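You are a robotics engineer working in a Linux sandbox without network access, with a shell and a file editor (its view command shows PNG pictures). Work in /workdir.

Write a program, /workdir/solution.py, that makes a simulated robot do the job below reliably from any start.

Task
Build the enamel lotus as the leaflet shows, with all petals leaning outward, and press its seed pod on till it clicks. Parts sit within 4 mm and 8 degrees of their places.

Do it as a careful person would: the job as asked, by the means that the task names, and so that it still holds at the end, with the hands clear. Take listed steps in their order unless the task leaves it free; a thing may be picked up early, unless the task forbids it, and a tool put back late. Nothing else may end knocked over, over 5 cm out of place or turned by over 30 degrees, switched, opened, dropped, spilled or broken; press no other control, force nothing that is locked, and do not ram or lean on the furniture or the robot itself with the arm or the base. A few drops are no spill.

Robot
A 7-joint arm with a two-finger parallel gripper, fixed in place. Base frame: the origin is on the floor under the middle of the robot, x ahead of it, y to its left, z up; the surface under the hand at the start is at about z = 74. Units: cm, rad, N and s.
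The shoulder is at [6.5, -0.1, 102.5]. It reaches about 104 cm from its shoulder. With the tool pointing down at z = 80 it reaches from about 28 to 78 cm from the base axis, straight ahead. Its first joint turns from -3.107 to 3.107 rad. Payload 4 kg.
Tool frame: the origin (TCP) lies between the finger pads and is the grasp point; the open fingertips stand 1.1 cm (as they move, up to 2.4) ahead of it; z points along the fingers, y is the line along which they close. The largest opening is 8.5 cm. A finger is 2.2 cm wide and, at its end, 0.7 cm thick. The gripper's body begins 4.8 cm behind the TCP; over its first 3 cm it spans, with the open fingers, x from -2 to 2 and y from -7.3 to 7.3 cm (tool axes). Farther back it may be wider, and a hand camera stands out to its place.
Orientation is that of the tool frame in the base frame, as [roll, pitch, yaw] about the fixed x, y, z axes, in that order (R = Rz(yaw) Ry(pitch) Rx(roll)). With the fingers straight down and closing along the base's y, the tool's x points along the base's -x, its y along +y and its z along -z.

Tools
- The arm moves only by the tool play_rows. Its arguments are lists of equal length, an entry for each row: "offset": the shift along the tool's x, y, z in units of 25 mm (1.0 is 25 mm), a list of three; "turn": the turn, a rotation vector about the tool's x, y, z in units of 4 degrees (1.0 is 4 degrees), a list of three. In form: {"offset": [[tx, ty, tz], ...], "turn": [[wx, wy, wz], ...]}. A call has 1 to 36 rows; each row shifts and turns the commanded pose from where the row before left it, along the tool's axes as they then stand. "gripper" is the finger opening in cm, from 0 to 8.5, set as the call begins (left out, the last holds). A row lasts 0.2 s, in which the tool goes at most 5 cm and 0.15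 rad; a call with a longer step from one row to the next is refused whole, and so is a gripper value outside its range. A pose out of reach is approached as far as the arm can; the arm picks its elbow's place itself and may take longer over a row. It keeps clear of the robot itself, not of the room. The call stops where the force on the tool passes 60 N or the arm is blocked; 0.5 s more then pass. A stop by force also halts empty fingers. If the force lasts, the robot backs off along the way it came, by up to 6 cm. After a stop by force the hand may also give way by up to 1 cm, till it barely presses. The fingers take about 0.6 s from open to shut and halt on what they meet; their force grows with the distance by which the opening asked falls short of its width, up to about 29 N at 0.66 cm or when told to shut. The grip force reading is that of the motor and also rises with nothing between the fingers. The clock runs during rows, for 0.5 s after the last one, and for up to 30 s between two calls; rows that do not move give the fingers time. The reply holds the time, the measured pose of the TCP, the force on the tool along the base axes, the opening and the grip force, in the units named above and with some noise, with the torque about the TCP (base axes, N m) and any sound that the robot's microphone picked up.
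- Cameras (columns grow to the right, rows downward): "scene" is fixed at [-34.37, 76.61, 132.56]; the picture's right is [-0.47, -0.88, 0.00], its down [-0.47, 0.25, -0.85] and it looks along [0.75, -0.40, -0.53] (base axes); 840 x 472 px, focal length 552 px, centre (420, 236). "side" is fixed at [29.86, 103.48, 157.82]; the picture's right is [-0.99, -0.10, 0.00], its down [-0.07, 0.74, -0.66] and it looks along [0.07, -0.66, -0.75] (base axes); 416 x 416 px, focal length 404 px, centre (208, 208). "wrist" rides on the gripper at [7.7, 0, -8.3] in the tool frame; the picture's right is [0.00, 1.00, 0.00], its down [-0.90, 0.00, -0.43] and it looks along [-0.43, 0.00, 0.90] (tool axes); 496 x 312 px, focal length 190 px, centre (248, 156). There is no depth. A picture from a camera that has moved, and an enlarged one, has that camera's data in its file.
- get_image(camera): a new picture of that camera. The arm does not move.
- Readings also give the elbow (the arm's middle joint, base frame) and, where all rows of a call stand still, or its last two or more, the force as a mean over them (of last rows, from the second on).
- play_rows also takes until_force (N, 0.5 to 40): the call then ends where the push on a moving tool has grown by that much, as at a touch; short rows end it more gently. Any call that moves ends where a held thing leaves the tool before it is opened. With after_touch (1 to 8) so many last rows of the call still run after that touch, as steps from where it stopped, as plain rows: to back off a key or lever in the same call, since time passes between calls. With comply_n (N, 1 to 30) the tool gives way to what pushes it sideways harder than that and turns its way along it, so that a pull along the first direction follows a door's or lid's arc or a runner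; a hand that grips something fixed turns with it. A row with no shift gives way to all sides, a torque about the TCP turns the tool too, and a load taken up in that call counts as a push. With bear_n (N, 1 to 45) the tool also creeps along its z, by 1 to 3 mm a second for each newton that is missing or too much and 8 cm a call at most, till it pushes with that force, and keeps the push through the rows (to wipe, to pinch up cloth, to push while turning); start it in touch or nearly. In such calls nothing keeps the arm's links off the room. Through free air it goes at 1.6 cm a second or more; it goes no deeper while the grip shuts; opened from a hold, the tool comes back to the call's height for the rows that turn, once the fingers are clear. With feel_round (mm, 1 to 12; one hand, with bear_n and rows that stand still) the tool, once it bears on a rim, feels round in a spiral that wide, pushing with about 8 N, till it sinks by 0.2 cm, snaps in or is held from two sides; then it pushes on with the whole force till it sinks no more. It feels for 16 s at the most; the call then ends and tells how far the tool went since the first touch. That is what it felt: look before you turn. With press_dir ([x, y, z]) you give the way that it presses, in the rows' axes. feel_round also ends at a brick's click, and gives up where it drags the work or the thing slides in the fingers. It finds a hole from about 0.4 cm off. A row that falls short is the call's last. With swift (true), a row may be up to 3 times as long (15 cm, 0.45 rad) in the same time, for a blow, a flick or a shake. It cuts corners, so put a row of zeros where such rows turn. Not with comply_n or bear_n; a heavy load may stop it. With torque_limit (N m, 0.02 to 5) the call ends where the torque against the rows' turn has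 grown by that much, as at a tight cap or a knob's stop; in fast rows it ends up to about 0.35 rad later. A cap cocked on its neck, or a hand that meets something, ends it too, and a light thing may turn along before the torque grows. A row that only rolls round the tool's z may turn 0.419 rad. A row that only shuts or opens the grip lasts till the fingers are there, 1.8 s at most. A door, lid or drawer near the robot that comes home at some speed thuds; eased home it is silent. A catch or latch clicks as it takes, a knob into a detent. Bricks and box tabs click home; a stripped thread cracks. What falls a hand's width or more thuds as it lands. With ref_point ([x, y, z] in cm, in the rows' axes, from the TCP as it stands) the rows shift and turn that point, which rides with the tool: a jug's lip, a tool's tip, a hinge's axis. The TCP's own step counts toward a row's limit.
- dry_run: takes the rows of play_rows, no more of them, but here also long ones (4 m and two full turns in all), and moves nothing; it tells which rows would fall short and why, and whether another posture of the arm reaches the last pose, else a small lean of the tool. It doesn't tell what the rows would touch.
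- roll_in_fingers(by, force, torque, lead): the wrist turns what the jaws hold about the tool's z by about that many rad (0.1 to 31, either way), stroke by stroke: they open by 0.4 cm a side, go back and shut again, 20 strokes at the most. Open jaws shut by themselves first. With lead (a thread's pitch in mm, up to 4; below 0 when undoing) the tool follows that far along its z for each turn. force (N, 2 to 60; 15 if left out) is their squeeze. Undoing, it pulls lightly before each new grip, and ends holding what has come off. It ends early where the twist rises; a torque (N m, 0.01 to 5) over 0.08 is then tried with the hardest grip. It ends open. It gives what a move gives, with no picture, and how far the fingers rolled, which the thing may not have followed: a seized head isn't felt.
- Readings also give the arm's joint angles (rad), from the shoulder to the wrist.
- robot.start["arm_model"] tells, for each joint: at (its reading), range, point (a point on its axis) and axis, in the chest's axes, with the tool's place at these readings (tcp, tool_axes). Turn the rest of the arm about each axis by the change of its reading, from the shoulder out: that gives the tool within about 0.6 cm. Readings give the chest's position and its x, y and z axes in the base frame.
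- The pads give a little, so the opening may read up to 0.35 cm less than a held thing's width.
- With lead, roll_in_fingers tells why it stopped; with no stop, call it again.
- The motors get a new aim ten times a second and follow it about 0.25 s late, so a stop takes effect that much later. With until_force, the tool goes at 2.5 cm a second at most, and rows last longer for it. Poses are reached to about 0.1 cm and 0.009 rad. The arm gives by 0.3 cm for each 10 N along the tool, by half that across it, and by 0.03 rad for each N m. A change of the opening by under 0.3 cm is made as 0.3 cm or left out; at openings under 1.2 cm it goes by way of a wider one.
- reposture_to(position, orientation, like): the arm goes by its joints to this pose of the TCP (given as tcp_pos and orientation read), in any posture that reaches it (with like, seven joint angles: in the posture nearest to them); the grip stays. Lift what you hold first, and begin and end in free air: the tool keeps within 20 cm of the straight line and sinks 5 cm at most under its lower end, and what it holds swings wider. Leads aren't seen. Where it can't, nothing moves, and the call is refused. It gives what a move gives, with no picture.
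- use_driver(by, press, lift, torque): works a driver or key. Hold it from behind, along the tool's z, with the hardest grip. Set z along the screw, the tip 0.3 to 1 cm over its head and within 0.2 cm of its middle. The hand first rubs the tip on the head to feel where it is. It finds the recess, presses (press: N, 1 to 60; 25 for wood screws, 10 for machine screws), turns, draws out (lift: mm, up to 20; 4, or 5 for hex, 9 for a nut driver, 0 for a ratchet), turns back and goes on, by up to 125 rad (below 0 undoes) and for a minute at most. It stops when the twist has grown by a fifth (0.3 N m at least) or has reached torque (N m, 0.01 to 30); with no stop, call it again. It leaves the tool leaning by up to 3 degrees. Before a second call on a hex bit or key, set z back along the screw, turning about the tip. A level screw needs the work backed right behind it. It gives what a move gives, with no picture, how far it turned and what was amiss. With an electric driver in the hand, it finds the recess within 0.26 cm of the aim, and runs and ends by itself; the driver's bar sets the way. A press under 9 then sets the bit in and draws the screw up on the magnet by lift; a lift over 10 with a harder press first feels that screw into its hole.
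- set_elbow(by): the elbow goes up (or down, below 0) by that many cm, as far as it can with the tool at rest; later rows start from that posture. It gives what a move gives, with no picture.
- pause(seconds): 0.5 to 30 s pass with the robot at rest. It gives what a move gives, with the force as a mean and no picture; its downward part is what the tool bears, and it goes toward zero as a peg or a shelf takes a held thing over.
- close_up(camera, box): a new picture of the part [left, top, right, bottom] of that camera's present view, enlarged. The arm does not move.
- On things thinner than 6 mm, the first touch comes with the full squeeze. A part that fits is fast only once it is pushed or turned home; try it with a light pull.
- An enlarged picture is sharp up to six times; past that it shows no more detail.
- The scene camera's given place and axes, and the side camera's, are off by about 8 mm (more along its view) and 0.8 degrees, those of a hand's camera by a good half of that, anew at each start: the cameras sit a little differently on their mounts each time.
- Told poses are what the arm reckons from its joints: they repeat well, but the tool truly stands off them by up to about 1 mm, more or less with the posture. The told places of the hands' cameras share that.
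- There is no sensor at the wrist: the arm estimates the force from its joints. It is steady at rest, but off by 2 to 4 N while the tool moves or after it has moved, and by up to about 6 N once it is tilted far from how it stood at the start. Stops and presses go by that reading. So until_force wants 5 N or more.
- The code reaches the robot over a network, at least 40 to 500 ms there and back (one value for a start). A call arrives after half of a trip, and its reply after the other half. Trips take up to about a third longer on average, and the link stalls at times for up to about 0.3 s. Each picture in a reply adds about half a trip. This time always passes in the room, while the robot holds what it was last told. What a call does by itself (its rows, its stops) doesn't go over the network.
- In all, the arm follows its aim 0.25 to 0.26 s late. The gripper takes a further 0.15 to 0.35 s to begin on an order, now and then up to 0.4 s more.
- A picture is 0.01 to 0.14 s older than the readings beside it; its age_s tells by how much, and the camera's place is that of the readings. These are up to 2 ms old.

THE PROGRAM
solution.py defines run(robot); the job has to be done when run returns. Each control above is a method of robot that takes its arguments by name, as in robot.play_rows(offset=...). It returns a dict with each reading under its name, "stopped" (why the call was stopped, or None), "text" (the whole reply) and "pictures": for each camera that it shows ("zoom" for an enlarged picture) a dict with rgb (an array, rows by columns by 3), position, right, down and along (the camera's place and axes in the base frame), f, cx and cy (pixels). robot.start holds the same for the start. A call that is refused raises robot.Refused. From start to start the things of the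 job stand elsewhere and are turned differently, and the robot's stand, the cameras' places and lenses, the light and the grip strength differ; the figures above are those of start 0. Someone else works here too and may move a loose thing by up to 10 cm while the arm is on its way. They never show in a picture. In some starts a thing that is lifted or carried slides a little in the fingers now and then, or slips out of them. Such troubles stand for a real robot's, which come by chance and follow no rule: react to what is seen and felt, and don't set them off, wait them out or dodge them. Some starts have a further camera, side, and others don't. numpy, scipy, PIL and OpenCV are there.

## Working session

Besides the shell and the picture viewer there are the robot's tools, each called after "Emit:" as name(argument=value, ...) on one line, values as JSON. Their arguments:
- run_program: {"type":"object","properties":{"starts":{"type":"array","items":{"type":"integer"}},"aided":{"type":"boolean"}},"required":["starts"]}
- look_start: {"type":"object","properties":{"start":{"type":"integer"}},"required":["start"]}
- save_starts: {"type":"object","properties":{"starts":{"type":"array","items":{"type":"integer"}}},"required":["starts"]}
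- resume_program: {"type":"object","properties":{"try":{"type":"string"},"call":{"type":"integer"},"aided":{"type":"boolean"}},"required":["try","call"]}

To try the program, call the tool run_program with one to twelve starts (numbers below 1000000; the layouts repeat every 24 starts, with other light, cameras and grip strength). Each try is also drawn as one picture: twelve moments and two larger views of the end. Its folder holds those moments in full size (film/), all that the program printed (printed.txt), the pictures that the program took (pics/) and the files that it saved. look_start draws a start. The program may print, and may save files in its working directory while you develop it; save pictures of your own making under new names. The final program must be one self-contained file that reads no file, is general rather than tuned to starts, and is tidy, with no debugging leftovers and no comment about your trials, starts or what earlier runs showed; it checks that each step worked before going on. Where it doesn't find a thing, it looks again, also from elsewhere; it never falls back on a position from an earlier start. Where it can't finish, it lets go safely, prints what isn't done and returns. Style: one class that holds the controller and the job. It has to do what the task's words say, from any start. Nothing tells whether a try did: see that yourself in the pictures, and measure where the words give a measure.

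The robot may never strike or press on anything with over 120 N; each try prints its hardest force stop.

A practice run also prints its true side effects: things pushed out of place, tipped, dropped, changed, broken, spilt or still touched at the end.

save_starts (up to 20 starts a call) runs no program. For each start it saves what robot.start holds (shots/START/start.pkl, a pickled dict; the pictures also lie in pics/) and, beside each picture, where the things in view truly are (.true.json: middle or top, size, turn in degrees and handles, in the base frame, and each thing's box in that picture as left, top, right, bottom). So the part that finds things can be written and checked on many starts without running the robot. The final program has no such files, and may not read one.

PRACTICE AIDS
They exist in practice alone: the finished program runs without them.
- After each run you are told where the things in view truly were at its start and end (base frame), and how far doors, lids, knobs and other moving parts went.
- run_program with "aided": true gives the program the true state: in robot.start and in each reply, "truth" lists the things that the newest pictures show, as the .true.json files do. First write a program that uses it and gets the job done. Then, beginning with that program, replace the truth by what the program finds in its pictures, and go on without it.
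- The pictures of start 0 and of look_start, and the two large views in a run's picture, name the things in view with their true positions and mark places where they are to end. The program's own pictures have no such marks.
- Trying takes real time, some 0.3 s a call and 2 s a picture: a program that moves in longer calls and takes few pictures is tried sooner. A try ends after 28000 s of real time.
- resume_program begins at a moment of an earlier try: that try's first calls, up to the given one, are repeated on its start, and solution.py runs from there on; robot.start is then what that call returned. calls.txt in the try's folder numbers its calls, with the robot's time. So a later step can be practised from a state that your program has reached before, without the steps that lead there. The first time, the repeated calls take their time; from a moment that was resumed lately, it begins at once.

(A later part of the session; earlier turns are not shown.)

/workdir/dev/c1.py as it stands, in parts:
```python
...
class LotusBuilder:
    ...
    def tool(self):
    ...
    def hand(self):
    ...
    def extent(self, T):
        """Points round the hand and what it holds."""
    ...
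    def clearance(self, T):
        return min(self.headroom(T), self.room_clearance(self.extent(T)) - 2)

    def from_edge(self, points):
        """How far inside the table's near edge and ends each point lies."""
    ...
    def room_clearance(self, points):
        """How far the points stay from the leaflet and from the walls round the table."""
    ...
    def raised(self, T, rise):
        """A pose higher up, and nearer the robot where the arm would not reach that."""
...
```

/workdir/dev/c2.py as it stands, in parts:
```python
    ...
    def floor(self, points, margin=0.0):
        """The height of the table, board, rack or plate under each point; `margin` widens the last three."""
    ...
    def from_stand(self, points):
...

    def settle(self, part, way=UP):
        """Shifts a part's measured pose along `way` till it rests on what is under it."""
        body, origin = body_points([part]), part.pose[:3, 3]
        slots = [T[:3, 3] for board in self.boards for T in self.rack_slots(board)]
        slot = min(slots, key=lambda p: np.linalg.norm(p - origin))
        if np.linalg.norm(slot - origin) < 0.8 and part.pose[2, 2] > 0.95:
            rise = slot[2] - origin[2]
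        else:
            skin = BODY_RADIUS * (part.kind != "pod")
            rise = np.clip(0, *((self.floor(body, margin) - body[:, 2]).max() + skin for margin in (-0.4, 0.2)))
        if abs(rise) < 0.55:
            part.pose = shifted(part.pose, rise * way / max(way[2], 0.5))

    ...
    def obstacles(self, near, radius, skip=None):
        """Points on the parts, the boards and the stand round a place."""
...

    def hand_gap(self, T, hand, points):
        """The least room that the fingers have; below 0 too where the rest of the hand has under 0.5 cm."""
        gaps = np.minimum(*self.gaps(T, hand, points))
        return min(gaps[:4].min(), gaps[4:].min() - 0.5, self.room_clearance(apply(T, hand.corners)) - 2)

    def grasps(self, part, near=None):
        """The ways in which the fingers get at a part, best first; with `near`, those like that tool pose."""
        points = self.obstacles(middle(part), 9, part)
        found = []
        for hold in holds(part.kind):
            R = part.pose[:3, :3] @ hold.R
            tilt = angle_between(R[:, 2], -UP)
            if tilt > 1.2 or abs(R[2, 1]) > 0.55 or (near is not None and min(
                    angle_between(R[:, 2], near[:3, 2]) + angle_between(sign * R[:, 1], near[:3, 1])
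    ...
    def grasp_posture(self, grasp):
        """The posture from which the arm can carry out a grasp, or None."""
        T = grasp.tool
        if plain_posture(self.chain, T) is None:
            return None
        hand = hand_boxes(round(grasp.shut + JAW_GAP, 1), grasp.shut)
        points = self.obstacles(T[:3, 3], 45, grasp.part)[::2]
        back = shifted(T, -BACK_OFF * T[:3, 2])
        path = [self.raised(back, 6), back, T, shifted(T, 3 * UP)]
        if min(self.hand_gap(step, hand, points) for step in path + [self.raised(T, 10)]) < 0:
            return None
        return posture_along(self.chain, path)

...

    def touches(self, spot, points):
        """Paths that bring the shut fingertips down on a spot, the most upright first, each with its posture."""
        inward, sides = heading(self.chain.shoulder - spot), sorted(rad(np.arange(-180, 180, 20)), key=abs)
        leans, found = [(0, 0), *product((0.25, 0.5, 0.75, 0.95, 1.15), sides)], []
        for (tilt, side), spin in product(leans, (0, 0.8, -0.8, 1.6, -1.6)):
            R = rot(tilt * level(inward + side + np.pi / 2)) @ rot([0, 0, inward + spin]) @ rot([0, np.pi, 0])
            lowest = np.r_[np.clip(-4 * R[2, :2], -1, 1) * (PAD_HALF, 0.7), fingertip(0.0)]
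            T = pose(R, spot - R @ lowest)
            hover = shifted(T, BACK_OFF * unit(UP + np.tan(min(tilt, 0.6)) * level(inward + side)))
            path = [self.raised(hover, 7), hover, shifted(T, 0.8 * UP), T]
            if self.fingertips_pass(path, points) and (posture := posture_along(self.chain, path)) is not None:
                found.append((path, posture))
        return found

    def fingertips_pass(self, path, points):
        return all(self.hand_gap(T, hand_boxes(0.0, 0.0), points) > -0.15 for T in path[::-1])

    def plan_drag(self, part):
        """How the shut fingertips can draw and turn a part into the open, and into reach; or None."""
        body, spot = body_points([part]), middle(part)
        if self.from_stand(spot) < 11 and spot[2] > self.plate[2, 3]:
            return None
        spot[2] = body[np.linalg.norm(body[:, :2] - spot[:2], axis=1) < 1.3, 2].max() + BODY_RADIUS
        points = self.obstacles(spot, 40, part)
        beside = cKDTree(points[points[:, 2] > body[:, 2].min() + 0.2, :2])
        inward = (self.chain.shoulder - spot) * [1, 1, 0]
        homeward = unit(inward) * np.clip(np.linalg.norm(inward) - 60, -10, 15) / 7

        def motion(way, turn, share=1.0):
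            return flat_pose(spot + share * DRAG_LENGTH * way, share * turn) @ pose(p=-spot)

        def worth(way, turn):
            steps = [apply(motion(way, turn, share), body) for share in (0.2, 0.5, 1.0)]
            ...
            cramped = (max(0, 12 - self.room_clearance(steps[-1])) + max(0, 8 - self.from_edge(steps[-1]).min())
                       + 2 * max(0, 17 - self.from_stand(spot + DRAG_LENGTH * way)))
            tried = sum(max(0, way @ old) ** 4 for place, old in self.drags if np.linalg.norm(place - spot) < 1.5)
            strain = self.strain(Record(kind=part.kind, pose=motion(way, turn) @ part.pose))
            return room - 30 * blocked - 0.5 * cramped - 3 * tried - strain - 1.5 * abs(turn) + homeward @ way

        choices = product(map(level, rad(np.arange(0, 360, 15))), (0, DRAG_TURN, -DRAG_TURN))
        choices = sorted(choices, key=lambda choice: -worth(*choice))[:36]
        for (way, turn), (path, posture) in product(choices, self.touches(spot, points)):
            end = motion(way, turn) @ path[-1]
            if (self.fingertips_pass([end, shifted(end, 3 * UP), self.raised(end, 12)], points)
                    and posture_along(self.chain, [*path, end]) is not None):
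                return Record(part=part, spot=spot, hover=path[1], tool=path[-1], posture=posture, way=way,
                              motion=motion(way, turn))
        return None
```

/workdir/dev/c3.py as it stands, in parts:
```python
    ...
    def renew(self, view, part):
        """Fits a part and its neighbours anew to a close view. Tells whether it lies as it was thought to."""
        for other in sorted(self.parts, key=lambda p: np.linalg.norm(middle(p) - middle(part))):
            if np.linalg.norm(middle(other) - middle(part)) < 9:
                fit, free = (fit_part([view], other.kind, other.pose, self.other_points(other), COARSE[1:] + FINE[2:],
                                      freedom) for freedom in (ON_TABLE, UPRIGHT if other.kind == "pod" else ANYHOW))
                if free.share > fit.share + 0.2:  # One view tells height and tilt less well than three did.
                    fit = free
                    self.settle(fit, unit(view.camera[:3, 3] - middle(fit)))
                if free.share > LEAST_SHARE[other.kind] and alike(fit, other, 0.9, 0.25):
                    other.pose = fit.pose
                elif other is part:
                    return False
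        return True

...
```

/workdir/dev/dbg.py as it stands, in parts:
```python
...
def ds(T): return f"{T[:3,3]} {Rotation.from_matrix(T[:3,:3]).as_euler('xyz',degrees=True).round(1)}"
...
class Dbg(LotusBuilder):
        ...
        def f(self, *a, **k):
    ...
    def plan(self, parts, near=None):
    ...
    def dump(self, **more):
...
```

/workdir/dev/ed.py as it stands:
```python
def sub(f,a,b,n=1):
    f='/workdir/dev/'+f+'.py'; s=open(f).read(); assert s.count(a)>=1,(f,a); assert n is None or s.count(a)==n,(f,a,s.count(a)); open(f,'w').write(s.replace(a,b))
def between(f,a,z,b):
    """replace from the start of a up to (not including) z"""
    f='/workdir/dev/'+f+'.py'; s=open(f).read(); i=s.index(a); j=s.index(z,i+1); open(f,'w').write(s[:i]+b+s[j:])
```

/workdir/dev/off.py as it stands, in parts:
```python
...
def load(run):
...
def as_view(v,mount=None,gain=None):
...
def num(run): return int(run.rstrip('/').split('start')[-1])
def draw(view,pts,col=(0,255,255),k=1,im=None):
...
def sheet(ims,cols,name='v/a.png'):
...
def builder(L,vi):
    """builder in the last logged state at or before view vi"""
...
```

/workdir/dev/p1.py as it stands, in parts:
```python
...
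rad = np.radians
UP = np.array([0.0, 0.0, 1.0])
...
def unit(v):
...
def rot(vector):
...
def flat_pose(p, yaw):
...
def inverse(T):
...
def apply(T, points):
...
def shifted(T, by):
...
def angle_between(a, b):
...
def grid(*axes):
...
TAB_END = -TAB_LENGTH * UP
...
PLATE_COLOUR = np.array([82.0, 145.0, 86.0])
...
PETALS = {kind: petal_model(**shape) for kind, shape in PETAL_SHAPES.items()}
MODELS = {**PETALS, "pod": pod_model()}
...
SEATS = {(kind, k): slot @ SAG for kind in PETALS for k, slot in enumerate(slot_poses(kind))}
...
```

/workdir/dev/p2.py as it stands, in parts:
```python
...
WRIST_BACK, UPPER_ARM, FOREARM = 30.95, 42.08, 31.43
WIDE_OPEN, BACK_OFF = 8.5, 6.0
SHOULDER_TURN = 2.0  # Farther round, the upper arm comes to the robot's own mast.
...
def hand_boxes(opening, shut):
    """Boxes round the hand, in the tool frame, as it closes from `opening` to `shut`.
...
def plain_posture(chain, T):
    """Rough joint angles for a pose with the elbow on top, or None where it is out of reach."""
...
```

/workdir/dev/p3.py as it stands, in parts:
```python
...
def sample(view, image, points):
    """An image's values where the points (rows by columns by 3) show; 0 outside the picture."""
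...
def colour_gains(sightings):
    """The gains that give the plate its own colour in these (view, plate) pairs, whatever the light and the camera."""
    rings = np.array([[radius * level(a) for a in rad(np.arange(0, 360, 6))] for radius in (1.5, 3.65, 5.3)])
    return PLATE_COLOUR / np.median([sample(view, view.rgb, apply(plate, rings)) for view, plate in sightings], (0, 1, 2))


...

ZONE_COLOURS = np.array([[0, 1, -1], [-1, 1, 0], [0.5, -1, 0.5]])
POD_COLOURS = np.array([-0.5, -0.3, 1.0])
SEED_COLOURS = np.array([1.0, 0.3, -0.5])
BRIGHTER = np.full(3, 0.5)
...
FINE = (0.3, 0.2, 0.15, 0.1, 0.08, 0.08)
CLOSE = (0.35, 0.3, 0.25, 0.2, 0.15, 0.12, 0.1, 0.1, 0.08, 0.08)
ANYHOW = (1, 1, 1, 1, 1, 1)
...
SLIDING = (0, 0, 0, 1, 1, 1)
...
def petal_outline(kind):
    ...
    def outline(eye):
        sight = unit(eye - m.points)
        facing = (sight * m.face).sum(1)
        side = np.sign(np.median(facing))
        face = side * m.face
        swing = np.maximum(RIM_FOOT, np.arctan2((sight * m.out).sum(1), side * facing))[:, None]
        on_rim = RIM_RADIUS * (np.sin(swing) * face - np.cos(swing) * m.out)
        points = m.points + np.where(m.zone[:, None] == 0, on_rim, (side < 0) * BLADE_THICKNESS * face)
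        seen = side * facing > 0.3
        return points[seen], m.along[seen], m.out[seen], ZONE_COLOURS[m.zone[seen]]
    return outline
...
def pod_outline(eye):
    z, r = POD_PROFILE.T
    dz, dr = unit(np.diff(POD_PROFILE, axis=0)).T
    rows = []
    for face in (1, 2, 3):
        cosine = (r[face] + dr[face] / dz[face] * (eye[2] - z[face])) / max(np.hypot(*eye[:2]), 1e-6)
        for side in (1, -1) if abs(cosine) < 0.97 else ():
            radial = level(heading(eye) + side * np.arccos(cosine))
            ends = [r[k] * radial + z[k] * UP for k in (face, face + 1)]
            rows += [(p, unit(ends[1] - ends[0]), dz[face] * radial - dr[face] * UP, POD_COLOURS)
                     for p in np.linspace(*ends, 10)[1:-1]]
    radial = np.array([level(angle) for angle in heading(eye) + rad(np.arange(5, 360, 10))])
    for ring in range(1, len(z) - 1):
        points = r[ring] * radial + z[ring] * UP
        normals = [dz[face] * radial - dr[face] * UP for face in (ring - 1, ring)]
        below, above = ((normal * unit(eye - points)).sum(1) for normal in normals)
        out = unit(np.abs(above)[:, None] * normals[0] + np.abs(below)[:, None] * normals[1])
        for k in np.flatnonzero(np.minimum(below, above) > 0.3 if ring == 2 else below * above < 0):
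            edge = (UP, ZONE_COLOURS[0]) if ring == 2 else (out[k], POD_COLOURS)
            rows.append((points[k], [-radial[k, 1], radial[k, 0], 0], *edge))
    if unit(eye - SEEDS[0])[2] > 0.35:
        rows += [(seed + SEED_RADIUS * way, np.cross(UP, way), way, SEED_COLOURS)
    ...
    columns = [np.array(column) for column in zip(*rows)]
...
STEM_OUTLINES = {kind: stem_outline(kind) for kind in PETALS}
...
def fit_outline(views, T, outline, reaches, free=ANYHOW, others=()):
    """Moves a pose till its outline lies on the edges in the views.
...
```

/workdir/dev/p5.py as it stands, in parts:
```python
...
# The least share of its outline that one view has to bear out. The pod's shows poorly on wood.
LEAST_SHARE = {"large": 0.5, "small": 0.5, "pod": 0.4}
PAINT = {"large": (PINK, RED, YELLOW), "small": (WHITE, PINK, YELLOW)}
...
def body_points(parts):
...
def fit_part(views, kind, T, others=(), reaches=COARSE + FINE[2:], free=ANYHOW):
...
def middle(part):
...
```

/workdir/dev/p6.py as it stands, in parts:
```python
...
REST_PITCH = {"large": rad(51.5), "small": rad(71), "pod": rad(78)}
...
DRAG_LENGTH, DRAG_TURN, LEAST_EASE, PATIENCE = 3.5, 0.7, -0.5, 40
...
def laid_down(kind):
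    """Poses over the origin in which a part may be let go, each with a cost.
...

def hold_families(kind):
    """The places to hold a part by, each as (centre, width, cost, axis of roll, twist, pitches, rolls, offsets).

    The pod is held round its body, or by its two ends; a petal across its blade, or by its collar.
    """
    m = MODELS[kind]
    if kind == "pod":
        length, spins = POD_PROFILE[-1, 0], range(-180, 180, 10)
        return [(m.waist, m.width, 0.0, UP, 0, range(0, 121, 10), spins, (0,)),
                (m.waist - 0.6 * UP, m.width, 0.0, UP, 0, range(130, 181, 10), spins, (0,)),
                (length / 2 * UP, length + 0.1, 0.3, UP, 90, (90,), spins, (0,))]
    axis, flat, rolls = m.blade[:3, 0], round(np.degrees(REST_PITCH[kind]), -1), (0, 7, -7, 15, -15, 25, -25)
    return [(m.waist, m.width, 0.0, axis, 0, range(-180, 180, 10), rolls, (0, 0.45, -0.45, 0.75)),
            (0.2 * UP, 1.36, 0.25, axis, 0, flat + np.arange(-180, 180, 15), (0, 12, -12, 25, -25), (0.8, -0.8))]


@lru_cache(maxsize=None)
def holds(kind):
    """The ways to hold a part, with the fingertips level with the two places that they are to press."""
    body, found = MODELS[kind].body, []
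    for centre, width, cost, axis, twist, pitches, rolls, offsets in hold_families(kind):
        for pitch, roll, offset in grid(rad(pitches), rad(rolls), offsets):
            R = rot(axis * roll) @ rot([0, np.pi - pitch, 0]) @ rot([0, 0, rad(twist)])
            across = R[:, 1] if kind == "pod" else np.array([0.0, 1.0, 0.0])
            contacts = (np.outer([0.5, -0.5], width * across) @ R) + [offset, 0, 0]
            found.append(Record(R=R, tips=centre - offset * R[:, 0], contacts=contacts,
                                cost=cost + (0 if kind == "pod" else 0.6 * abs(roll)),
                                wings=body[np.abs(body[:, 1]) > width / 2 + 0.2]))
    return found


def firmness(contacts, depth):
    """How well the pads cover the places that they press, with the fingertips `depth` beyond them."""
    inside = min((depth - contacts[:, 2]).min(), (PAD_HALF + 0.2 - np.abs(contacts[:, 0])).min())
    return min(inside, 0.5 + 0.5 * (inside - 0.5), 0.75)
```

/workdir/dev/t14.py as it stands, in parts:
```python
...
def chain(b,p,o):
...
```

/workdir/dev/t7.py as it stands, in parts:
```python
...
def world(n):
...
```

```bash
cd /workdir && export OMP_NUM_THREADS=1 && cat > dev/t45.py <<'EOF'
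exec(open('dev/off.py').read())
D=pickle.load(open('dev/first.pkl','rb'))
NS=[n for n in sorted(D) if n!=50][int(sys.argv[1])::2]
G={n:colour_gains([(as_view(v,D[n]['mount']),D[n]['states'][0]['plate']) for v in D[n]['views'] if v['tag']=='calibrate'][2:]) for n in NS}
def trial(name,f,Z=None):
    if Z is not None: ZONE_COLOURS[:]=Z
    R={k:[] for k in MODELS}; S={k:[] for k in MODELS}
    for n in NS:
        L=D[n]; E=[as_view(v,L['mount'],f(G[n])) for v in L['views'] if v['tag']=='examine']; P=L['states'][0]['parts']
        for k in MODELS:
            r=[]
            for p in [p for p in P if p.kind==k][:3]:
                fit=fit_part(E[:3] if k=='large' else E[3:],k,p.pose,body_points([q for q in P if q is not p]),FINE[2:]); r.append(fit.share); S[k].append(np.linalg.norm(middle(fit)-middle(p)))
            R[k].append(np.mean(r))
    print(name.ljust(22),' '.join('%s mean %.2f sd %.2f min %.2f d %.3f |'%(k,np.mean(R[k]),np.std(R[k]),np.min(R[k]),np.median(S[k])) for k in R),flush=True)
Z0=ZONE_COLOURS.copy()
trial('none',lambda g:g*0+1)
trial('wb',lambda g:g)
trial('wb^.6',lambda g:g**.6)
trial('wb b1.1',lambda g:g*[1,1,1.1])
trial('wb b1.2',lambda g:g*[1,1,1.2])
trial('wb r.9',lambda g:g*[.9,1,1])
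trial('wb x1.3',lambda g:g*1.3)
trial('Z .8',lambda g:g,Z0+[[0,-.2,0],[0,0,0],[0,0,0]])
trial('Z .6',lambda g:g,Z0+[[0,-.4,0],[0,0,0],[0,0,0]])
trial('Z r',lambda g:g,Z0+[[.3,-.5,0],[0,0,0],[0,0,0]])
EOF
(timeout 570 python3 dev/t45.py 0 > /tmp/a.txt 2>&1 &) ; timeout 570 python3 dev/t45.py 1 > /tmp/b.txt 2>&1; sleep 8; cat /tmp/a.txt /tmp/b.txt
```

```text
none                   large mean 0.85 sd 0.03 min 0.77 d 0.064 | small mean 0.79 sd 0.06 min 0.64 d 0.071 | pod mean 0.71 sd 0.07 min 0.57 d 0.090 |
wb                     large mean 0.85 sd 0.04 min 0.77 d 0.068 | small mean 0.79 sd 0.08 min 0.63 d 0.071 | pod mean 0.71 sd 0.07 min 0.56 d 0.096 |
wb^.6                  large mean 0.85 sd 0.03 min 0.78 d 0.065 | small mean 0.80 sd 0.05 min 0.69 d 0.072 | pod mean 0.71 sd 0.07 min 0.55 d 0.096 |
wb b1.1                large mean 0.87 sd 0.03 min 0.79 d 0.067 | small mean 0.92 sd 0.03 min 0.85 d 0.071 | pod mean 0.67 sd 0.07 min 0.54 d 0.109 |
wb b1.2                large mean 0.87 sd 0.03 min 0.79 d 0.073 | small mean 0.95 sd 0.02 min 0.92 d 0.070 | pod mean 0.64 sd 0.07 min 0.53 d 0.133 |
wb r.9                 large mean 0.87 sd 0.03 min 0.80 d 0.069 | small mean 0.78 sd 0.08 min 0.63 d 0.070 | pod mean 0.69 sd 0.07 min 0.53 d 0.105 |
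wb x1.3                large mean 0.85 sd 0.04 min 0.77 d 0.068 | small mean 0.79 sd 0.08 min 0.63 d 0.071 | pod mean 0.71 sd 0.07 min 0.56 d 0.096 |
Z .8                   large mean 0.87 sd 0.03 min 0.79 d 0.085 | small mean 0.95 sd 0.02 min 0.91 d 0.078 | pod mean 0.69 sd 0.07 min 0.55 d 0.087 |
Z .6                   large mean 0.84 sd 0.03 min 0.78 d 0.090 | small mean 0.95 sd 0.02 min 0.90 d 0.084 | pod mean 0.65 sd 0.08 min 0.53 d 0.097 |
Z r                    large mean 0.85 sd 0.03 min 0.79 d 0.089 | small mean 0.95 sd 0.02 min 0.91 d 0.074 | pod mean 0.68 sd 0.08 min 0.55 d 0.088 |
none                   large mean 0.81 sd 0.05 min 0.69 d 0.071 | small mean 0.76 sd 0.07 min 0.65 d 0.073 | pod mean 0.67 sd 0.08 min 0.48 d 0.078 |
wb                     large mean 0.80 sd 0.07 min 0.67 d 0.066 | small mean 0.76 sd 0.11 min 0.51 d 0.073 | pod mean 0.68 sd 0.08 min 0.48 d 0.071 |
wb^.6                  large mean 0.80 sd 0.06 min 0.68 d 0.065 | small mean 0.77 sd 0.07 min 0.57 d 0.070 | pod mean 0.68 sd 0.08 min 0.48 d 0.081 |
wb b1.1                large mean 0.81 sd 0.07 min 0.69 d 0.072 | small mean 0.90 sd 0.05 min 0.75 d 0.070 | pod mean 0.65 sd 0.08 min 0.50 d 0.081 |
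wb b1.2                large mean 0.81 sd 0.06 min 0.69 d 0.072 | small mean 0.94 sd 0.03 min 0.89 d 0.072 | pod mean 0.63 sd 0.07 min 0.48 d 0.096 |
wb r.9                 large mean 0.83 sd 0.06 min 0.70 d 0.070 | small mean 0.75 sd 0.11 min 0.51 d 0.069 | pod mean 0.66 sd 0.08 min 0.49 d 0.078 |
wb x1.3                large mean 0.80 sd 0.07 min 0.67 d 0.066 | small mean 0.76 sd 0.10 min 0.51 d 0.073 | pod mean 0.68 sd 0.08 min 0.48 d 0.071 |
Z .8                   large mean 0.82 sd 0.06 min 0.70 d 0.075 | small mean 0.94 sd 0.03 min 0.87 d 0.077 | pod mean 0.66 sd 0.09 min 0.45 d 0.066 |
Z .6                   large mean 0.81 sd 0.06 min 0.69 d 0.092 | small mean 0.94 sd 0.03 min 0.88 d 0.074 | pod mean 0.62 sd 0.09 min 0.45 d 0.066 |
Z r                    large mean 0.80 sd 0.06 min 0.69 d 0.084 | small mean 0.93 sd 0.03 min 0.87 d 0.074 | pod mean 0.65 sd 0.09 min 0.45 d 0.070 |
```

```bash
cd /workdir && export OMP_NUM_THREADS=1 && python3 - <<'EOF'
exec(open('dev/ed.py').read())
sub('p3','''ZONE_COLOURS = np.array([[0, 1, -1], [-1, 1, 0], [0.5, -1, 0.5]])
POD_COLOURS = np.array([-0.5, -0.3, 1.0])
''','''ZONE_COLOURS = {"large": np.array([[0, 1, -1], [-1, 1, 0], [0.5, -1, 0.5]]),
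                "small": np.array([[0, 0.75, -1], [-1, 1, 0], [0.5, -1, 0.5]])}
POD_COLOURS = np.array([-0.5, -0.3, 1.0])
FERRULE_COLOURS = np.array([0, 1.0, -1.0])
''')
sub('p3','ZONE_COLOURS[m.zone[seen]]','ZONE_COLOURS[kind][m.zone[seen]]')
sub('p3','(UP, ZONE_COLOURS[0])','(UP, FERRULE_COLOURS)')
EOF
cat > dev/t46.py <<'EOF'
# share of edge points found by zone, for several colour directions
exec(open('dev/off.py').read())
D=pickle.load(open('dev/first.pkl','rb'))
NS=[n for n in sorted(D) if n!=50]
G={n:colour_gains([(as_view(v,D[n]['mount']),D[n]['states'][0]['plate']) for v in D[n]['views'] if v['tag']=='calibrate'][2:]) for n in NS}
E={n:[as_view(v,D[n]['mount'],G[n]) for v in D[n]['views'] if v['tag']=='examine'] for n in NS}
def trial(name,k):
    R=[];S=[]
    for n in NS:
        P=D[n]['states'][0]['parts']; r=[]
        for p in [p for p in P if p.kind==k][:2]:
            fit=fit_part(E[n][:3] if k=='large' else E[n][3:],k,p.pose,body_points([q for q in P if q is not p]),FINE[2:]); r.append(fit.share); S.append(np.linalg.norm(middle(fit)-middle(p)))
        R.append(np.mean(r))
    print(name.ljust(32),'%s mean %.3f sd %.2f min %.2f d %.3f'%(k,np.mean(R),np.std(R),np.min(R),np.median(S)),flush=True)
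def scan(name,arr,k,vals):
    old=arr.copy()
    for v in vals: arr[:]=v; trial(name+str(v),k)
    arr[:]=old
if sys.argv[1]=='p':
    scan('pod',POD_COLOURS,'pod',[(-.5,-.3,1),(-.3,-.2,1),(-.2,-.1,1),(0,-.3,1),(-.3,0,1),(-.7,0,1),(0,-.7,1),(-.1,-.5,1)])
    scan('fer',FERRULE_COLOURS,'pod',[(0,1,-.5),(.5,.5,-1),(0,1,0),(-.5,1,0),(-.6,1,-.4),(0,0,0)])
else:
    scan('l0',ZONE_COLOURS['large'][0],'large',[(0,1,-1),(0,.9,-1),(-.2,1,-.8),(-.2,1,-1),(-.3,1,-.5)])
    scan('l1',ZONE_COLOURS['large'][1],'large',[(-.7,1,0),(-.5,.5,.5)])
    scan('l2',ZONE_COLOURS['large'][2],'large',[(.5,-1,.2),(.3,-1,.5)])
    scan('s0',ZONE_COLOURS['small'][0],'small',[(0,.75,-1),(.3,.4,-1)])
    scan('s1',ZONE_COLOURS['small'][1],'small',[(-.8,1,0)])
    scan('s2',ZONE_COLOURS['small'][2],'small',[(0,-1,1)])
EOF
timeout 280 python3 dev/t46.py p;  timeout 280 python3 dev/t46.py l
```

```text
pod(-0.5, -0.3, 1)               pod mean 0.694 sd 0.08 min 0.48 d 0.091
pod(-0.3, -0.2, 1)               pod mean 0.590 sd 0.06 min 0.44 d 0.124
pod(-0.2, -0.1, 1)               pod mean 0.525 sd 0.08 min 0.35 d 0.128
pod(0, -0.3, 1)                  pod mean 0.513 sd 0.07 min 0.36 d 0.127
pod(-0.3, 0, 1)                  pod mean 0.538 sd 0.07 min 0.35 d 0.124
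pod(-0.7, 0, 1)                  pod mean 0.672 sd 0.07 min 0.47 d 0.095
pod(0, -0.7, 1)                  pod mean 0.624 sd 0.07 min 0.48 d 0.094
pod(-0.1, -0.5, 1)               pod mean 0.609 sd 0.06 min 0.48 d 0.113
fer(0, 1, -0.5)                  pod mean 0.702 sd 0.08 min 0.43 d 0.094
fer(0.5, 0.5, -1)                pod mean 0.690 sd 0.08 min 0.47 d 0.084
fer(0, 1, 0)                     pod mean 0.703 sd 0.08 min 0.44 d 0.092
fer(-0.5, 1, 0)                  pod mean 0.701 sd 0.09 min 0.43 d 0.092
fer(-0.6, 1, -0.4)               pod mean 0.670 sd 0.08 min 0.43 d 0.098
fer(0, 0, 0)                     pod mean 0.705 sd 0.08 min 0.44 d 0.092
l0(0, 1, -1)                     large mean 0.834 sd 0.06 min 0.66 d 0.078
l0(0, 0.9, -1)                   large mean 0.847 sd 0.06 min 0.67 d 0.085
l0(-0.2, 1, -0.8)                large mean 0.842 sd 0.06 min 0.67 d 0.091
l0(-0.2, 1, -1)                  large mean 0.854 sd 0.06 min 0.68 d 0.088
l0(-0.3, 1, -0.5)                large mean 0.738 sd 0.06 min 0.59 d 0.090
l1(-0.7, 1, 0)                   large mean 0.882 sd 0.04 min 0.73 d 0.079
l1(-0.5, 0.5, 0.5)               large mean 0.913 sd 0.03 min 0.81 d 0.084
l2(0.5, -1, 0.2)                 large mean 0.834 sd 0.06 min 0.66 d 0.079
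l2(0.3, -1, 0.5)                 large mean 0.836 sd 0.06 min 0.66 d 0.074
s0(0, 0.75, -1)                  small mean 0.952 sd 0.03 min 0.87 d 0.081
s0(0.3, 0.4, -1)                 small mean 0.953 sd 0.03 min 0.87 d 0.081
s1(-0.8, 1, 0)                   small mean 0.951 sd 0.03 min 0.87 d 0.079
s2(0, -1, 1)                     small mean 0.965 sd 0.02 min 0.88 d 0.078
```

```bash
cd /workdir && export OMP_NUM_THREADS=1 && cat > dev/t47.py <<'EOF'
# collects in-hand views (insert / press_on / deliver) of run 027 with their gains
exec(open('dev/off.py').read())
H=[]
for run in sorted(glob.glob('runs/027_start*')):
    L=load(run); g=colour_gains([(as_view(v,L['mount']),L['states'][0]['plate']) for v in L['views'] if v['tag']=='calibrate'][2:])
    for i,v in enumerate(L['views']):
        if v['fits'] and v['tag'] in ('insert','press_on','deliver','set_down') and (v['fits'][0][0]=='pod' or (v['tag']=='insert' and L['views'][i-1]['tag']=='deliver')): H.append((num(run),i,{**v,'gain':g}))
    del L
pickle.dump(H,open('dev/held27.pkl','wb')); print(len(H))
EOF
python3 dev/t47.py; cat > dev/t48.py <<'EOF'
exec(open('dev/off.py').read())
H=pickle.load(open('dev/held27.pkl','rb'))
def trial(name,k,raw=False):
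    R=[];S=[];Q=[]
    for n,i,v in H:
        kind,T=v['fits'][0]
        if kind!=k: continue
        w=as_view(v,None,1 if raw else None); f=fit_part([w],k,T,free=SLIDING if k=='pod' else ANYHOW); R.append(f.share); S.append(apply(inverse(T)@f.pose,TAB_END*(k!='pod'))-TAB_END*(k!='pod'))
        if k!='pod': Q.append(apply(inverse(T)@fit_outline([w],f.pose,STEM_OUTLINES[k],CLOSE)[0],TAB_END)-TAB_END)
    np.set_printoptions(precision=3)
    print(name.ljust(26),k,len(R),'share %.3f min %.2f'%(np.mean(R),np.min(R)),'rough-logged',np.median(S,0),np.percentile(np.abs(S),90,axis=0),*(['stem',np.median(Q,0),np.percentile(np.abs(Q),90,axis=0)] if Q else []),flush=True)
def scan(name,arr,k,vals):
    old=arr.copy()
    for v in vals: arr[:]=v; trial(name+str(v),k)
    arr[:]=old
trial('raw','large',1)
scan('l1',ZONE_COLOURS['large'][1],'large',[(-1,1,0),(-.7,1,0),(-.5,.5,.5),(-.8,.5,.5)])
ZONE_COLOURS['small'][0,1]=1; trial('raw','small',1)
scan('s0',ZONE_COLOURS['small'][0],'small',[(0,1,-1),(0,.85,-1),(0,.75,-1)])
trial('raw','pod',1)
scan('pod',POD_COLOURS,'pod',[(-.5,-.3,1),(-.7,-.4,1),(-.6,-.6,1),(0,0,0)])
EOF
python3 dev/t48.py; sed -i "s/scan('pod',POD_COLOURS,'pod',.*/scan('pod',POD_COLOURS,'pod',[(-.7,-.4,1),(-.6,-.6,1),(-.8,-.6,1),(-1,-.3,1),(0,0,0)])/; /scan('fer'/d" dev/t46.py; python3 dev/t46.py p
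```

```text
256
raw                        large 71 share 0.928 min 0.79 rough-logged [0.01  0.002 0.002] [0.059 0.021 0.048] stem [-0.001  0.005  0.005] [0.062 0.017 0.038]
l1(-1, 1, 0)               large 71 share 0.937 min 0.74 rough-logged [0.013 0.001 0.003] [0.068 0.021 0.059] stem [0.001 0.004 0.009] [0.061 0.019 0.032]
l1(-0.7, 1, 0)             large 71 share 0.950 min 0.86 rough-logged [0.006 0.002 0.012] [0.07  0.023 0.058] stem [-0.002  0.003  0.015] [0.065 0.021 0.042]
l1(-0.5, 0.5, 0.5)         large 71 share 0.939 min 0.80 rough-logged [-0.002  0.004  0.021] [0.102 0.026 0.086] stem [-0.004  0.004  0.018] [0.07  0.024 0.068]
l1(-0.8, 0.5, 0.5)         large 71 share 0.932 min 0.71 rough-logged [0.    0.003 0.017] [0.1   0.025 0.081] stem [-0.004  0.004  0.018] [0.105 0.024 0.075]
raw                        small 96 share 0.939 min 0.80 rough-logged [-0.027  0.007 -0.01 ] [0.062 0.016 0.036] stem [-0.215  0.     0.   ] [0.368 0.044 0.053]
s0(0, 1, -1)               small 96 share 0.939 min 0.83 rough-logged [-0.029  0.007 -0.01 ] [0.063 0.015 0.037] stem [-0.219  0.001 -0.001] [0.369 0.044 0.048]
s0(0, 0.85, -1)            small 96 share 0.965 min 0.92 rough-logged [-0.024  0.005 -0.024] [0.049 0.011 0.04 ] stem [-0.069  0.    -0.008] [0.336 0.046 0.047]
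s0(0, 0.75, -1)            small 96 share 0.973 min 0.93 rough-logged [-0.023  0.005 -0.023] [0.043 0.01  0.049] stem [-0.171  0.    -0.004] [0.375 0.049 0.052]
raw                        pod 89 share 0.637 min 0.34 rough-logged [-0.  0.  0.] [0.005 0.004 0.005]
pod(-0.5, -0.3, 1)         pod 89 share 0.637 min 0.44 rough-logged [ 0.001 -0.    -0.001] [0.028 0.033 0.026]
pod(-0.7, -0.4, 1)         pod 89 share 0.604 min 0.38 rough-logged [0.005 0.    0.002] [0.119 0.137 0.124]
pod(-0.6, -0.6, 1)         pod 89 share 0.577 min 0.33 rough-logged [0.008 0.    0.005] [0.158 0.154 0.132]
pod(0, 0, 0)               pod 89 share 0.713 min 0.37 rough-logged [0.024 0.    0.017] [0.208 0.265 0.158]
pod(-0.7, -0.4, 1)               pod mean 0.774 sd 0.08 min 0.46 d 0.093
pod(-0.6, -0.6, 1)               pod mean 0.764 sd 0.08 min 0.39 d 0.089
pod(-0.8, -0.6, 1)               pod mean 0.752 sd 0.08 min 0.40 d 0.077
pod(-1, -0.3, 1)                 pod mean 0.764 sd 0.08 min 0.40 d 0.083
pod(0, 0, 0)                     pod mean 0.756 sd 0.09 min 0.34 d 0.104
```

```bash
cd /workdir && export OMP_NUM_THREADS=1 && python3 - <<'EOF'
exec(open('dev/ed.py').read())
sub('p3','''np.array([[0, 1, -1], [-1, 1, 0], [0.5, -1, 0.5]]),
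                "small": np.array([[0, 0.75, -1],''','''np.array([[0, 1, -1], [-0.7, 1, 0], [0.5, -1, 0.5]]),
                "small": np.array([[0, 0.8, -1],''')
sub('p5','"pod": 0.4}','"pod": 0.35}')
sub('p3','''    return PLATE_COLOUR / np.median([sample(view, view.rgb, apply(plate, rings)) for view, plate in sightings], (0, 1, 2))
''','''    colours = [sample(view, view.rgb, apply(plate, rings)) for view, plate in sightings]
    return PLATE_COLOUR / np.median(colours, axis=(0, 1, 2))
''')
EOF
sed -n 345,378p runs/027_start21/notes.txt | cut -c1-170; cat > dev/t49.py <<'EOF'
exec(open('dev/off.py').read())
L=load('runs/027_start21')
sheet([draw(as_view(L['views'][i]),[]) for i in (181,183,185,186,187,188,193,195,198)],3)
b=builder(L,200); pod=b.parts[0]; print(ds(pod.pose),b.top.ends,'room',b.room_clearance(body_points([pod])),'edge',b.from_edge(body_points([pod])).min(),apply(inverse(b.top.frame),middle(pod)))
G=b.grasps(pod); print(len(G),sum(plain_posture(b.chain,g.tool) is not None for g in G))
print(np.sort([b.room_clearance(apply(g.tool,hand_boxes(round(g.shut+.9,1),g.shut).corners)) for g in G if plain_posture(b.chain,g.tool) is not None])[::-1][:20])
sp=middle(pod)+1.6*UP; print(len(b.touches(sp,b.obstacles(sp,40,pod))))
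EOF
python3 dev/t49.py
```

```text
1333 v180 plan pod [73.47  2.59 76.27] -> end shut 3.2 worth 0.72 0.18 tilt 26 grip [2.64 0.   3.58] [180.  50.   0.]
1367 v181  renew False [0. 0. 0.] 0.0
1385 v184 examine [73.47  2.59 76.27] 14 p0.65 flower 10
1385 v184 plan NONE
1385 v184 drag [ 82.23 -11.38  77.58] [-0.87  0.5   0.  ] -40 tilt 65 [82.45 -8.84 75.15] [79.2 -1.1 -4.7]
1390 v184   play {'gripper': 0.0} stop: None F [-2.1, -0.5, 1.9] w 0.0 z 96.14
1400 v185  renew True [-0.22  0.19  0.  ] 0.9
1403 v185   play {'until_force': 8} stop: None F [-1.9, 2.9, 3.9] w 0.0 z 80.3
1407 v185   play {'until_force': 5} stop: None F [-2.1, 3.4, 5.9] w 0.0 z 78.9
1410 v185   play {'bear_n': 9} stop: None F [-1.3, 2.9, 0.6] w 0.0 z 77.54
1410 v185   OFF False [-0.07  0.01 -1.23] 0.003 [ 0.25  1.39 -0.09  0.88 -1.77 -1.28  2.08] []
1439 v188 examine [ 80.72 -10.51  77.58] 9 p0.59 flower 10
1439 v188 plan NONE
1439 v188 drag [ 81.31 -11.07  77.39] [-0.26  0.97  0.  ] -40 tilt 42 [82.21 -8.66 75.24] [ 81.5 -28.  -16.3]
1447 v188   play {'gripper': 0.0} stop: None F [-2.0, 2.1, 1.6] w 0.0 z 91.18
1453 v189  renew True [ 0.09 -0.2  -0.71] 0.5
1456 v189   play {'until_force': 8} stop: None F [-3.4, 0.6, 3.8] w 0.0 z 80.75
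1460 v189   play {'until_force': 5} stop: None F [-1.7, 2.1, 7.4] w 0.0 z 79.55
1460 v189   OFF True [-0.01 -0.02  0.32] 0.002 [-0.14  0.96 -0.    1.5  -0.04 -0.07  0.83] []
1464 v189   play {'bear_n': 9} stop: None F [-1.0, 0.2, 1.4] w 0.0 z 77.37
1464 v189   OFF False [-0.13 -0.03 -1.86] 0.003 [ 0.58  1.29  0.99  1.24 -0.53  0.49  0.03] []
1485 v192 examine [80.86 -9.38 77.39] 9 p0.59 flower 10
1485 v192 plan NONE
1485 v192 drag [ 81.25 -11.08  77.42] [-0.97 -0.26  0.  ] -40 tilt 42 [82.3  -8.72 75.24] [ 81.8 -14.3 -21.9]
1493 v192   play {'gripper': 0.0} stop: None F [-1.4, 1.4, 1.1] w 0.0 z 91.16
1499 v193  renew True [ 0.15 -0.19 -0.74] 1.0
1502 v193   play {'until_force': 8} stop: None F [-4.2, 2.1, 3.9] w 0.0 z 80.85
1505 v193   play {'until_force': 5} stop: stopped in row 15: the force on the tool changed by as much as was asked; t F [-0.7, 1.4, 3.2] w 0.0 z 79.61
1508 v193   play {'bear_n': 9} stop: None F [-0.7, 2.8, 3.6] w 0.0 z 77.83
1508 v193   OFF False [-0.01 -0.03 -1.78] 0.006 [ 0.53  1.23  0.94  1.38 -0.58  0.37  0.17] []
1531 v196 examine [ 79.56 -11.53  77.42] 9 p0.58 flower 10
1531 v196 plan NONE
1552 v199 examine [ 82.32 -12.41  75.59] 9 p0.59 flower 10
1552 v199 SETBACK no seed pod can be got at
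[ 83.87 -10.39  75.14] [ 75.8 -41.9 -28.7] [-70.0, 57.0] room 0.04092031152416098 edge 0.04092031152416098 [55.22 19.99  1.55]
180 56
[ 0.36  0.24 -1.03 -1.03 -1.25 -1.62 -1.62 -1.9  -1.9  -2.1  -2.1  -2.32 -2.32 -3.13 -3.13 -3.25 -3.25 -3.49 -3.49 -3.57]
0
```

View /workdir/v/a.png

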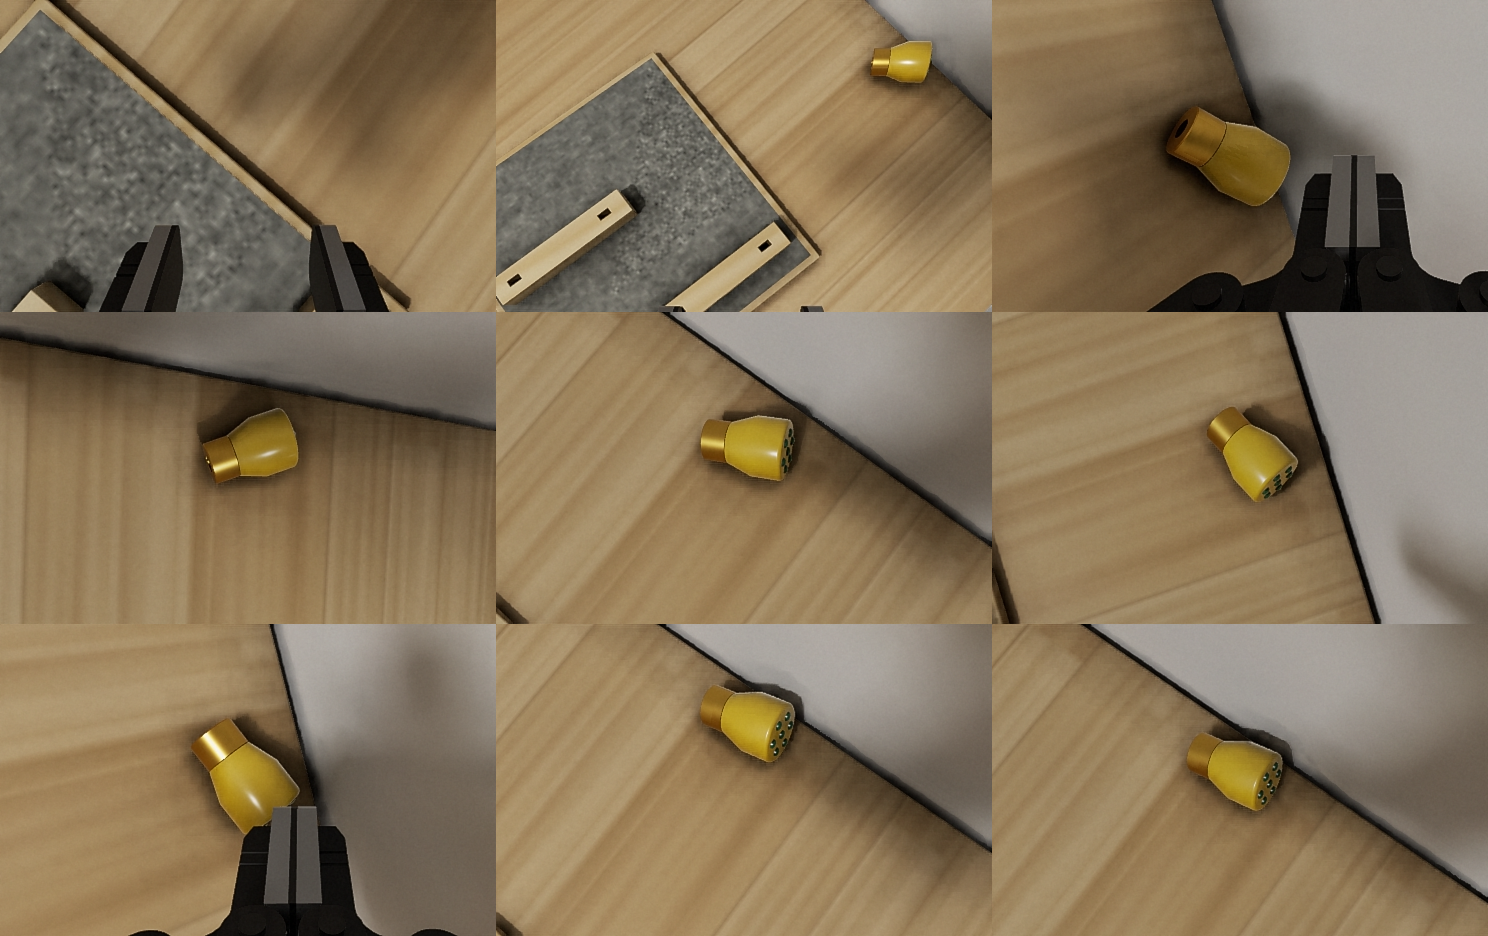

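```bash
cd /workdir && export OMP_NUM_THREADS=1 && python3 - <<'EOF'
exec(open('dev/ed.py').read())
between('p6','def hold_families','def firmness','''def hold_families(kind):
    """The places to hold a part by, each as (centre, width, cost, axis of roll, twist, pitches, rolls, offsets).

    A petal is held across its blade, or by its collar. The pod is held round its body; where the room
    allows nothing else, by its two ends, or askew, which turns it square to the jaws.
    """
    m = MODELS[kind]
    if kind in PETALS:
        axis, flat, rolls = m.blade[:3, 0], round(np.degrees(REST_PITCH[kind]), -1), (0, 7, -7, 15, -15, 25, -25)
        return [(m.waist, m.width, 0.0, axis, 0, range(-180, 180, 10), rolls, (0, 0.45, -0.45, 0.75)),
                (0.2 * UP, 1.36, 0.25, axis, 0, flat + np.arange(-180, 180, 15), (0, 12, -12, 25, -25), (0.8, -0.8))]
    spins, offsets = range(-180, 180, 10), (0, 0.7, -0.7)
    return [(m.waist, m.width, 0.0, UP, 0, range(0, 121, 10), spins, offsets),
            (m.waist - 0.6 * UP, m.width, 0.0, UP, 0, range(130, 181, 10), spins, (0,)),
            (2.3 * UP, 4.7, 0.3, UP, 90, (90,), spins, offsets),
            *((2.5 * UP, width, 0.55, UP, twist, range(45, 136, 15), spins[::2], offsets)
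              for twist, width in ((30, 4.5), (-30, 4.5), (60, 5.3), (-60, 5.3)))]


@lru_cache(maxsize=None)
def holds(kind):
    """The ways to hold a part, with the fingertips level with the two places that they are to press."""
    body, found = MODELS[kind].body, []
    for centre, width, cost, axis, twist, pitches, rolls, offsets in hold_families(kind):
        for pitch, roll, offset in grid(rad(pitches), rad(rolls), offsets):
            R = rot(axis * roll) @ rot([rad(twist), 0, 0]) @ rot([0, np.pi - pitch, 0])
            across = R[:, 1] if kind == "pod" else np.array([0.0, 1.0, 0.0])
            contacts = (np.outer([0.5, -0.5], width * across) @ R) + [offset, 0, 0]
            found.append(Record(R=R, tips=centre - offset * R[:, 0], contacts=contacts,
                                cost=cost + (0 if kind == "pod" else 0.6 * abs(roll)),
                                wings=body[np.abs(body[:, 1]) > width / 2 + 0.2]))
    return found


''')
sub('c2','''    def settle(self, part, way=UP):
        """Shifts a part's measured pose along `way` till it rests on what is under it."""''','''    def settle(self, part, way=UP, most=0.55):
        """Shifts a part's measured pose along `way` till it rests on what is under it, if that is near enough."""''')
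sub('c2','if abs(rise) < 0.55:','if abs(rise) < most:')
sub('c3','self.settle(fit, unit(view.camera[:3, 3] - middle(fit)))','self.settle(fit, unit(view.camera[:3, 3] - middle(fit)), 0.9)')
between('c2','    def hand_gap','    def grasps','''    def hand_gap(self, T, hand, points, margin=WALL_MARGIN):
        """The least room that the fingers have; below 0 too where the rest of the hand has under 0.5 cm."""
        gaps = np.minimum(*self.gaps(T, hand, points))
        return min(gaps[:4].min(), gaps[4:].min() - 0.5, self.room_clearance(apply(T, hand.corners)) - margin)

    def margin_at(self, part):
        """The margin to the walls and the leaflet at a part: the hand may go where the part itself finds room."""
        return min(WALL_MARGIN, self.room_clearance(body_points([part])) + 0.2)

''')
sub('c2','''        if min(self.hand_gap(step, hand, points) for step in path + [self.raised(T, 10)]) < 0:
''','''        margin = self.margin_at(grasp.part)
        if any(self.hand_gap(step, hand, points, margin) < 0 for step in [self.raised(T, 10), *path]):
''')
sub('c2','def touches(self, spot, points):','def touches(self, spot, passes):')
sub('c2','if self.fingertips_pass(path, points) and (posture','if passes(path[::-1]) and (posture')
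between('c2','    def fingertips_pass','    def plan_drag','')
sub('c2','''        points = self.obstacles(spot, 40, part)
''','''        points, margin = self.obstacles(spot, 40, part), self.margin_at(part)
''')
sub('c2','''        def motion(way, turn, share=1.0):''','''        def passes(path):
            return all(self.hand_gap(T, hand_boxes(0.0, 0.0), points, margin) > -0.15 for T in path)

        def motion(way, turn, share=1.0):''')
sub('c2','self.touches(spot, points)','self.touches(spot, passes)')
sub('c2','''(self.fingertips_pass([end, shifted(end, 3 * UP), self.raised(end, 12)], points)''','''(passes([end, shifted(end, 3 * UP), self.raised(end, 12)])''')
sub('c1','self.room_clearance(self.extent(T)) - 2)','self.room_clearance(self.extent(T)) - WALL_MARGIN)')
sub('p2','WIDE_OPEN, BACK_OFF = 8.5, 6.0','WIDE_OPEN, BACK_OFF, WALL_MARGIN = 8.5, 6.0, 2.0')
EOF
python3 - <<'EOF'
exec(open('/workdir/dev/p1.py').read())
b=MODELS['pod'].body
for t in (30,60,90):
    d=b@[0,np.cos(rad(t)),np.sin(rad(t))]; print(t,np.ptp(d),(d.max()+d.min())/2/np.sin(rad(t)))
EOF
cat > dev/t50.py <<'EOF'
# parts by the end walls and the leaflet
src=open('dev/t7.py').read().split("if __name__")[0]; exec(src)
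rng=np.random.default_rng(int(sys.argv[1]))
for n in [int(a) for a in sys.argv[2:]]:
    b=world(n); out=[]; t0=time.time()
    for trial in range(9):
        kind=('pod','pod','small')[trial%3]
        b.flower={k for k in SEATS if k[0]=='large' or (k[0]=='small' and kind=='pod')}
        for _ in range(500):
            e=rng.integers(3)
            c=apply(b.top.frame,[b.top.ends[e]+(1-2*e)*rng.uniform(1,6),rng.uniform(4,32),0]) if e<2 else apply(b.leaflet,[rng.uniform(-20,20),-rng.uniform(1,6),0])
            p=Record(kind=kind,pose=flat_pose(np.r_[c[:2],b.table-.05],rng.uniform(0,7))@laid_down(kind)[0][0],came_to=None)
            w=body_points([p]); b.parts=[p]
            if b.room_clearance(w)>-(e==2) and b.floor(w).max()==b.table and b.from_stand(w).min()>6 and np.linalg.norm(c[:2]-b.chain.shoulder[:2])<93: break
        else: continue
        b.drags=[]; o='(%s%.1f,%.0f)'%('WWL'[e],b.room_clearance(w),np.linalg.norm(c[:2]-b.chain.shoulder[:2]))
        for _ in range(8):
            pl=b.plan([p]); d=None if pl and pl.ease>LEAST_EASE else b.plan_drag(p)
            if d and (pl is None or sum(np.linalg.norm(s-d.spot)<5 for s,_ in b.drags)<2):
                o+='d'; b.drags.append((d.spot,d.way)); p.pose=d.motion@p.pose
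            elif pl: o+=pl.goal.on[0].upper()+'%.1f/%d'%(pl.grasp.shut,np.degrees(angle_between(pl.grasp.tool[:3,2],-UP))); break
            else: o+='NONE'; pickle.dump((n,b.parts,b.flower,b.drags),open('/tmp/wl%d_%d.pkl'%(n,trial),'wb')); break
        else: o+='ENDLESS'
        out.append(p.kind[0]+o)
    print(n,' '.join(out),'%.0fs'%(time.time()-t0),flush=True)
EOF
sed -i 's/L=load(.runs.026_start19.); b=builder(L,215)/L=load(sys.argv[1]); b=builder(L,int(sys.argv[2]))/' dev/t34.py
for a in "runs/026_start19 215" "runs/027_start21 185" "runs/027_start21 193" "runs/027_start21 200"; do python3 dev/t34.py $a | tail -3; done
(timeout 400 python3 dev/t50.py 1 0 1 2 3 4 5 7  > /tmp/a.txt 2>&1 &) ; timeout 400 python3 dev/t50.py 2 10 11 12 13 14 15 19 > /tmp/b.txt 2>&1; sleep 10; cat /tmp/a.txt /tmp/b.txt
```

```text
30 4.3980054818884895 2.492749593562725
60 5.099075841257039 2.308867513459481
90 4.56 2.28
1216 0.6932520866394043
(np.float64(-0.7603895923752358), np.float64(0.17871918106302975), 'table', np.float64(4.7), np.float64(44.15891048628838)) 1.6623547077178955
(array([-0.87,  0.5 ,  0.  ]), np.float64(42.97183463481173), array([-0.2 ,  1.09, -0.01,  0.71, -0.48,  0.7 ,  1.99])) 2.4148125648498535
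1112 0.47533273696899414
(np.float64(-0.8915952049306485), np.float64(0.06087838143435923), 'table', np.float64(5.3), np.float64(30.17531257947982)) 1.5275561809539795
(array([-0.87,  0.5 ,  0.  ]), np.float64(28.647889756541154), array([-0.06,  0.83, -0.  ,  1.12,  0.3 ,  0.76,  1.33])) 3.172414541244507
1098 0.4270312786102295
(np.float64(-0.8874078049618187), np.float64(0.04089719038023203), 'table', np.float64(5.3), np.float64(25.598673024012296)) 1.1293480396270752
(array([-0.97, -0.26,  0.  ]), np.float64(42.97183463481172), array([-0.15,  0.69, -0.  ,  1.59,  0.  ,  0.12,  0.  ])) 1.65517258644104
1090 0.5549571514129639
(np.float64(-1.0213245856809752), np.float64(-0.0930195903389246), 'table', np.float64(4.7), np.float64(34.20652365987929)) 1.5169200897216797
(array([-1.,  0.,  0.]), np.float64(42.97183463481173), array([-0.15,  0.71,  0.01,  1.53, -0.01,  0.15,  0.8 ])) 2.481961965560913
Traceback (most recent call last):
  File "/workdir/dev/t50.py", line 14, in <module>
    if b.room_clearance(w)>-(e==2) and b.floor(w).max()==b.table and b.from_stand(w).min()>6 and np.linalg.norm(c[:2]-b.chain.shoulder[:2])<93: break
                           ^^^^^^^
TypeError: The numpy boolean negative, the `-` operator, is not supported, use the `~` operator or the logical_not function instead.
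Traceback (most recent call last):
  File "/workdir/dev/t50.py", line 14, in <module>
    if b.room_clearance(w)>-(e==2) and b.floor(w).max()==b.table and b.from_stand(w).min()>6 and np.linalg.norm(c[:2]-b.chain.shoulder[:2])<93: break
                           ^^^^^^^
TypeError: The numpy boolean negative, the `-` operator, is not supported, use the `~` operator or the logical_not function instead.
```

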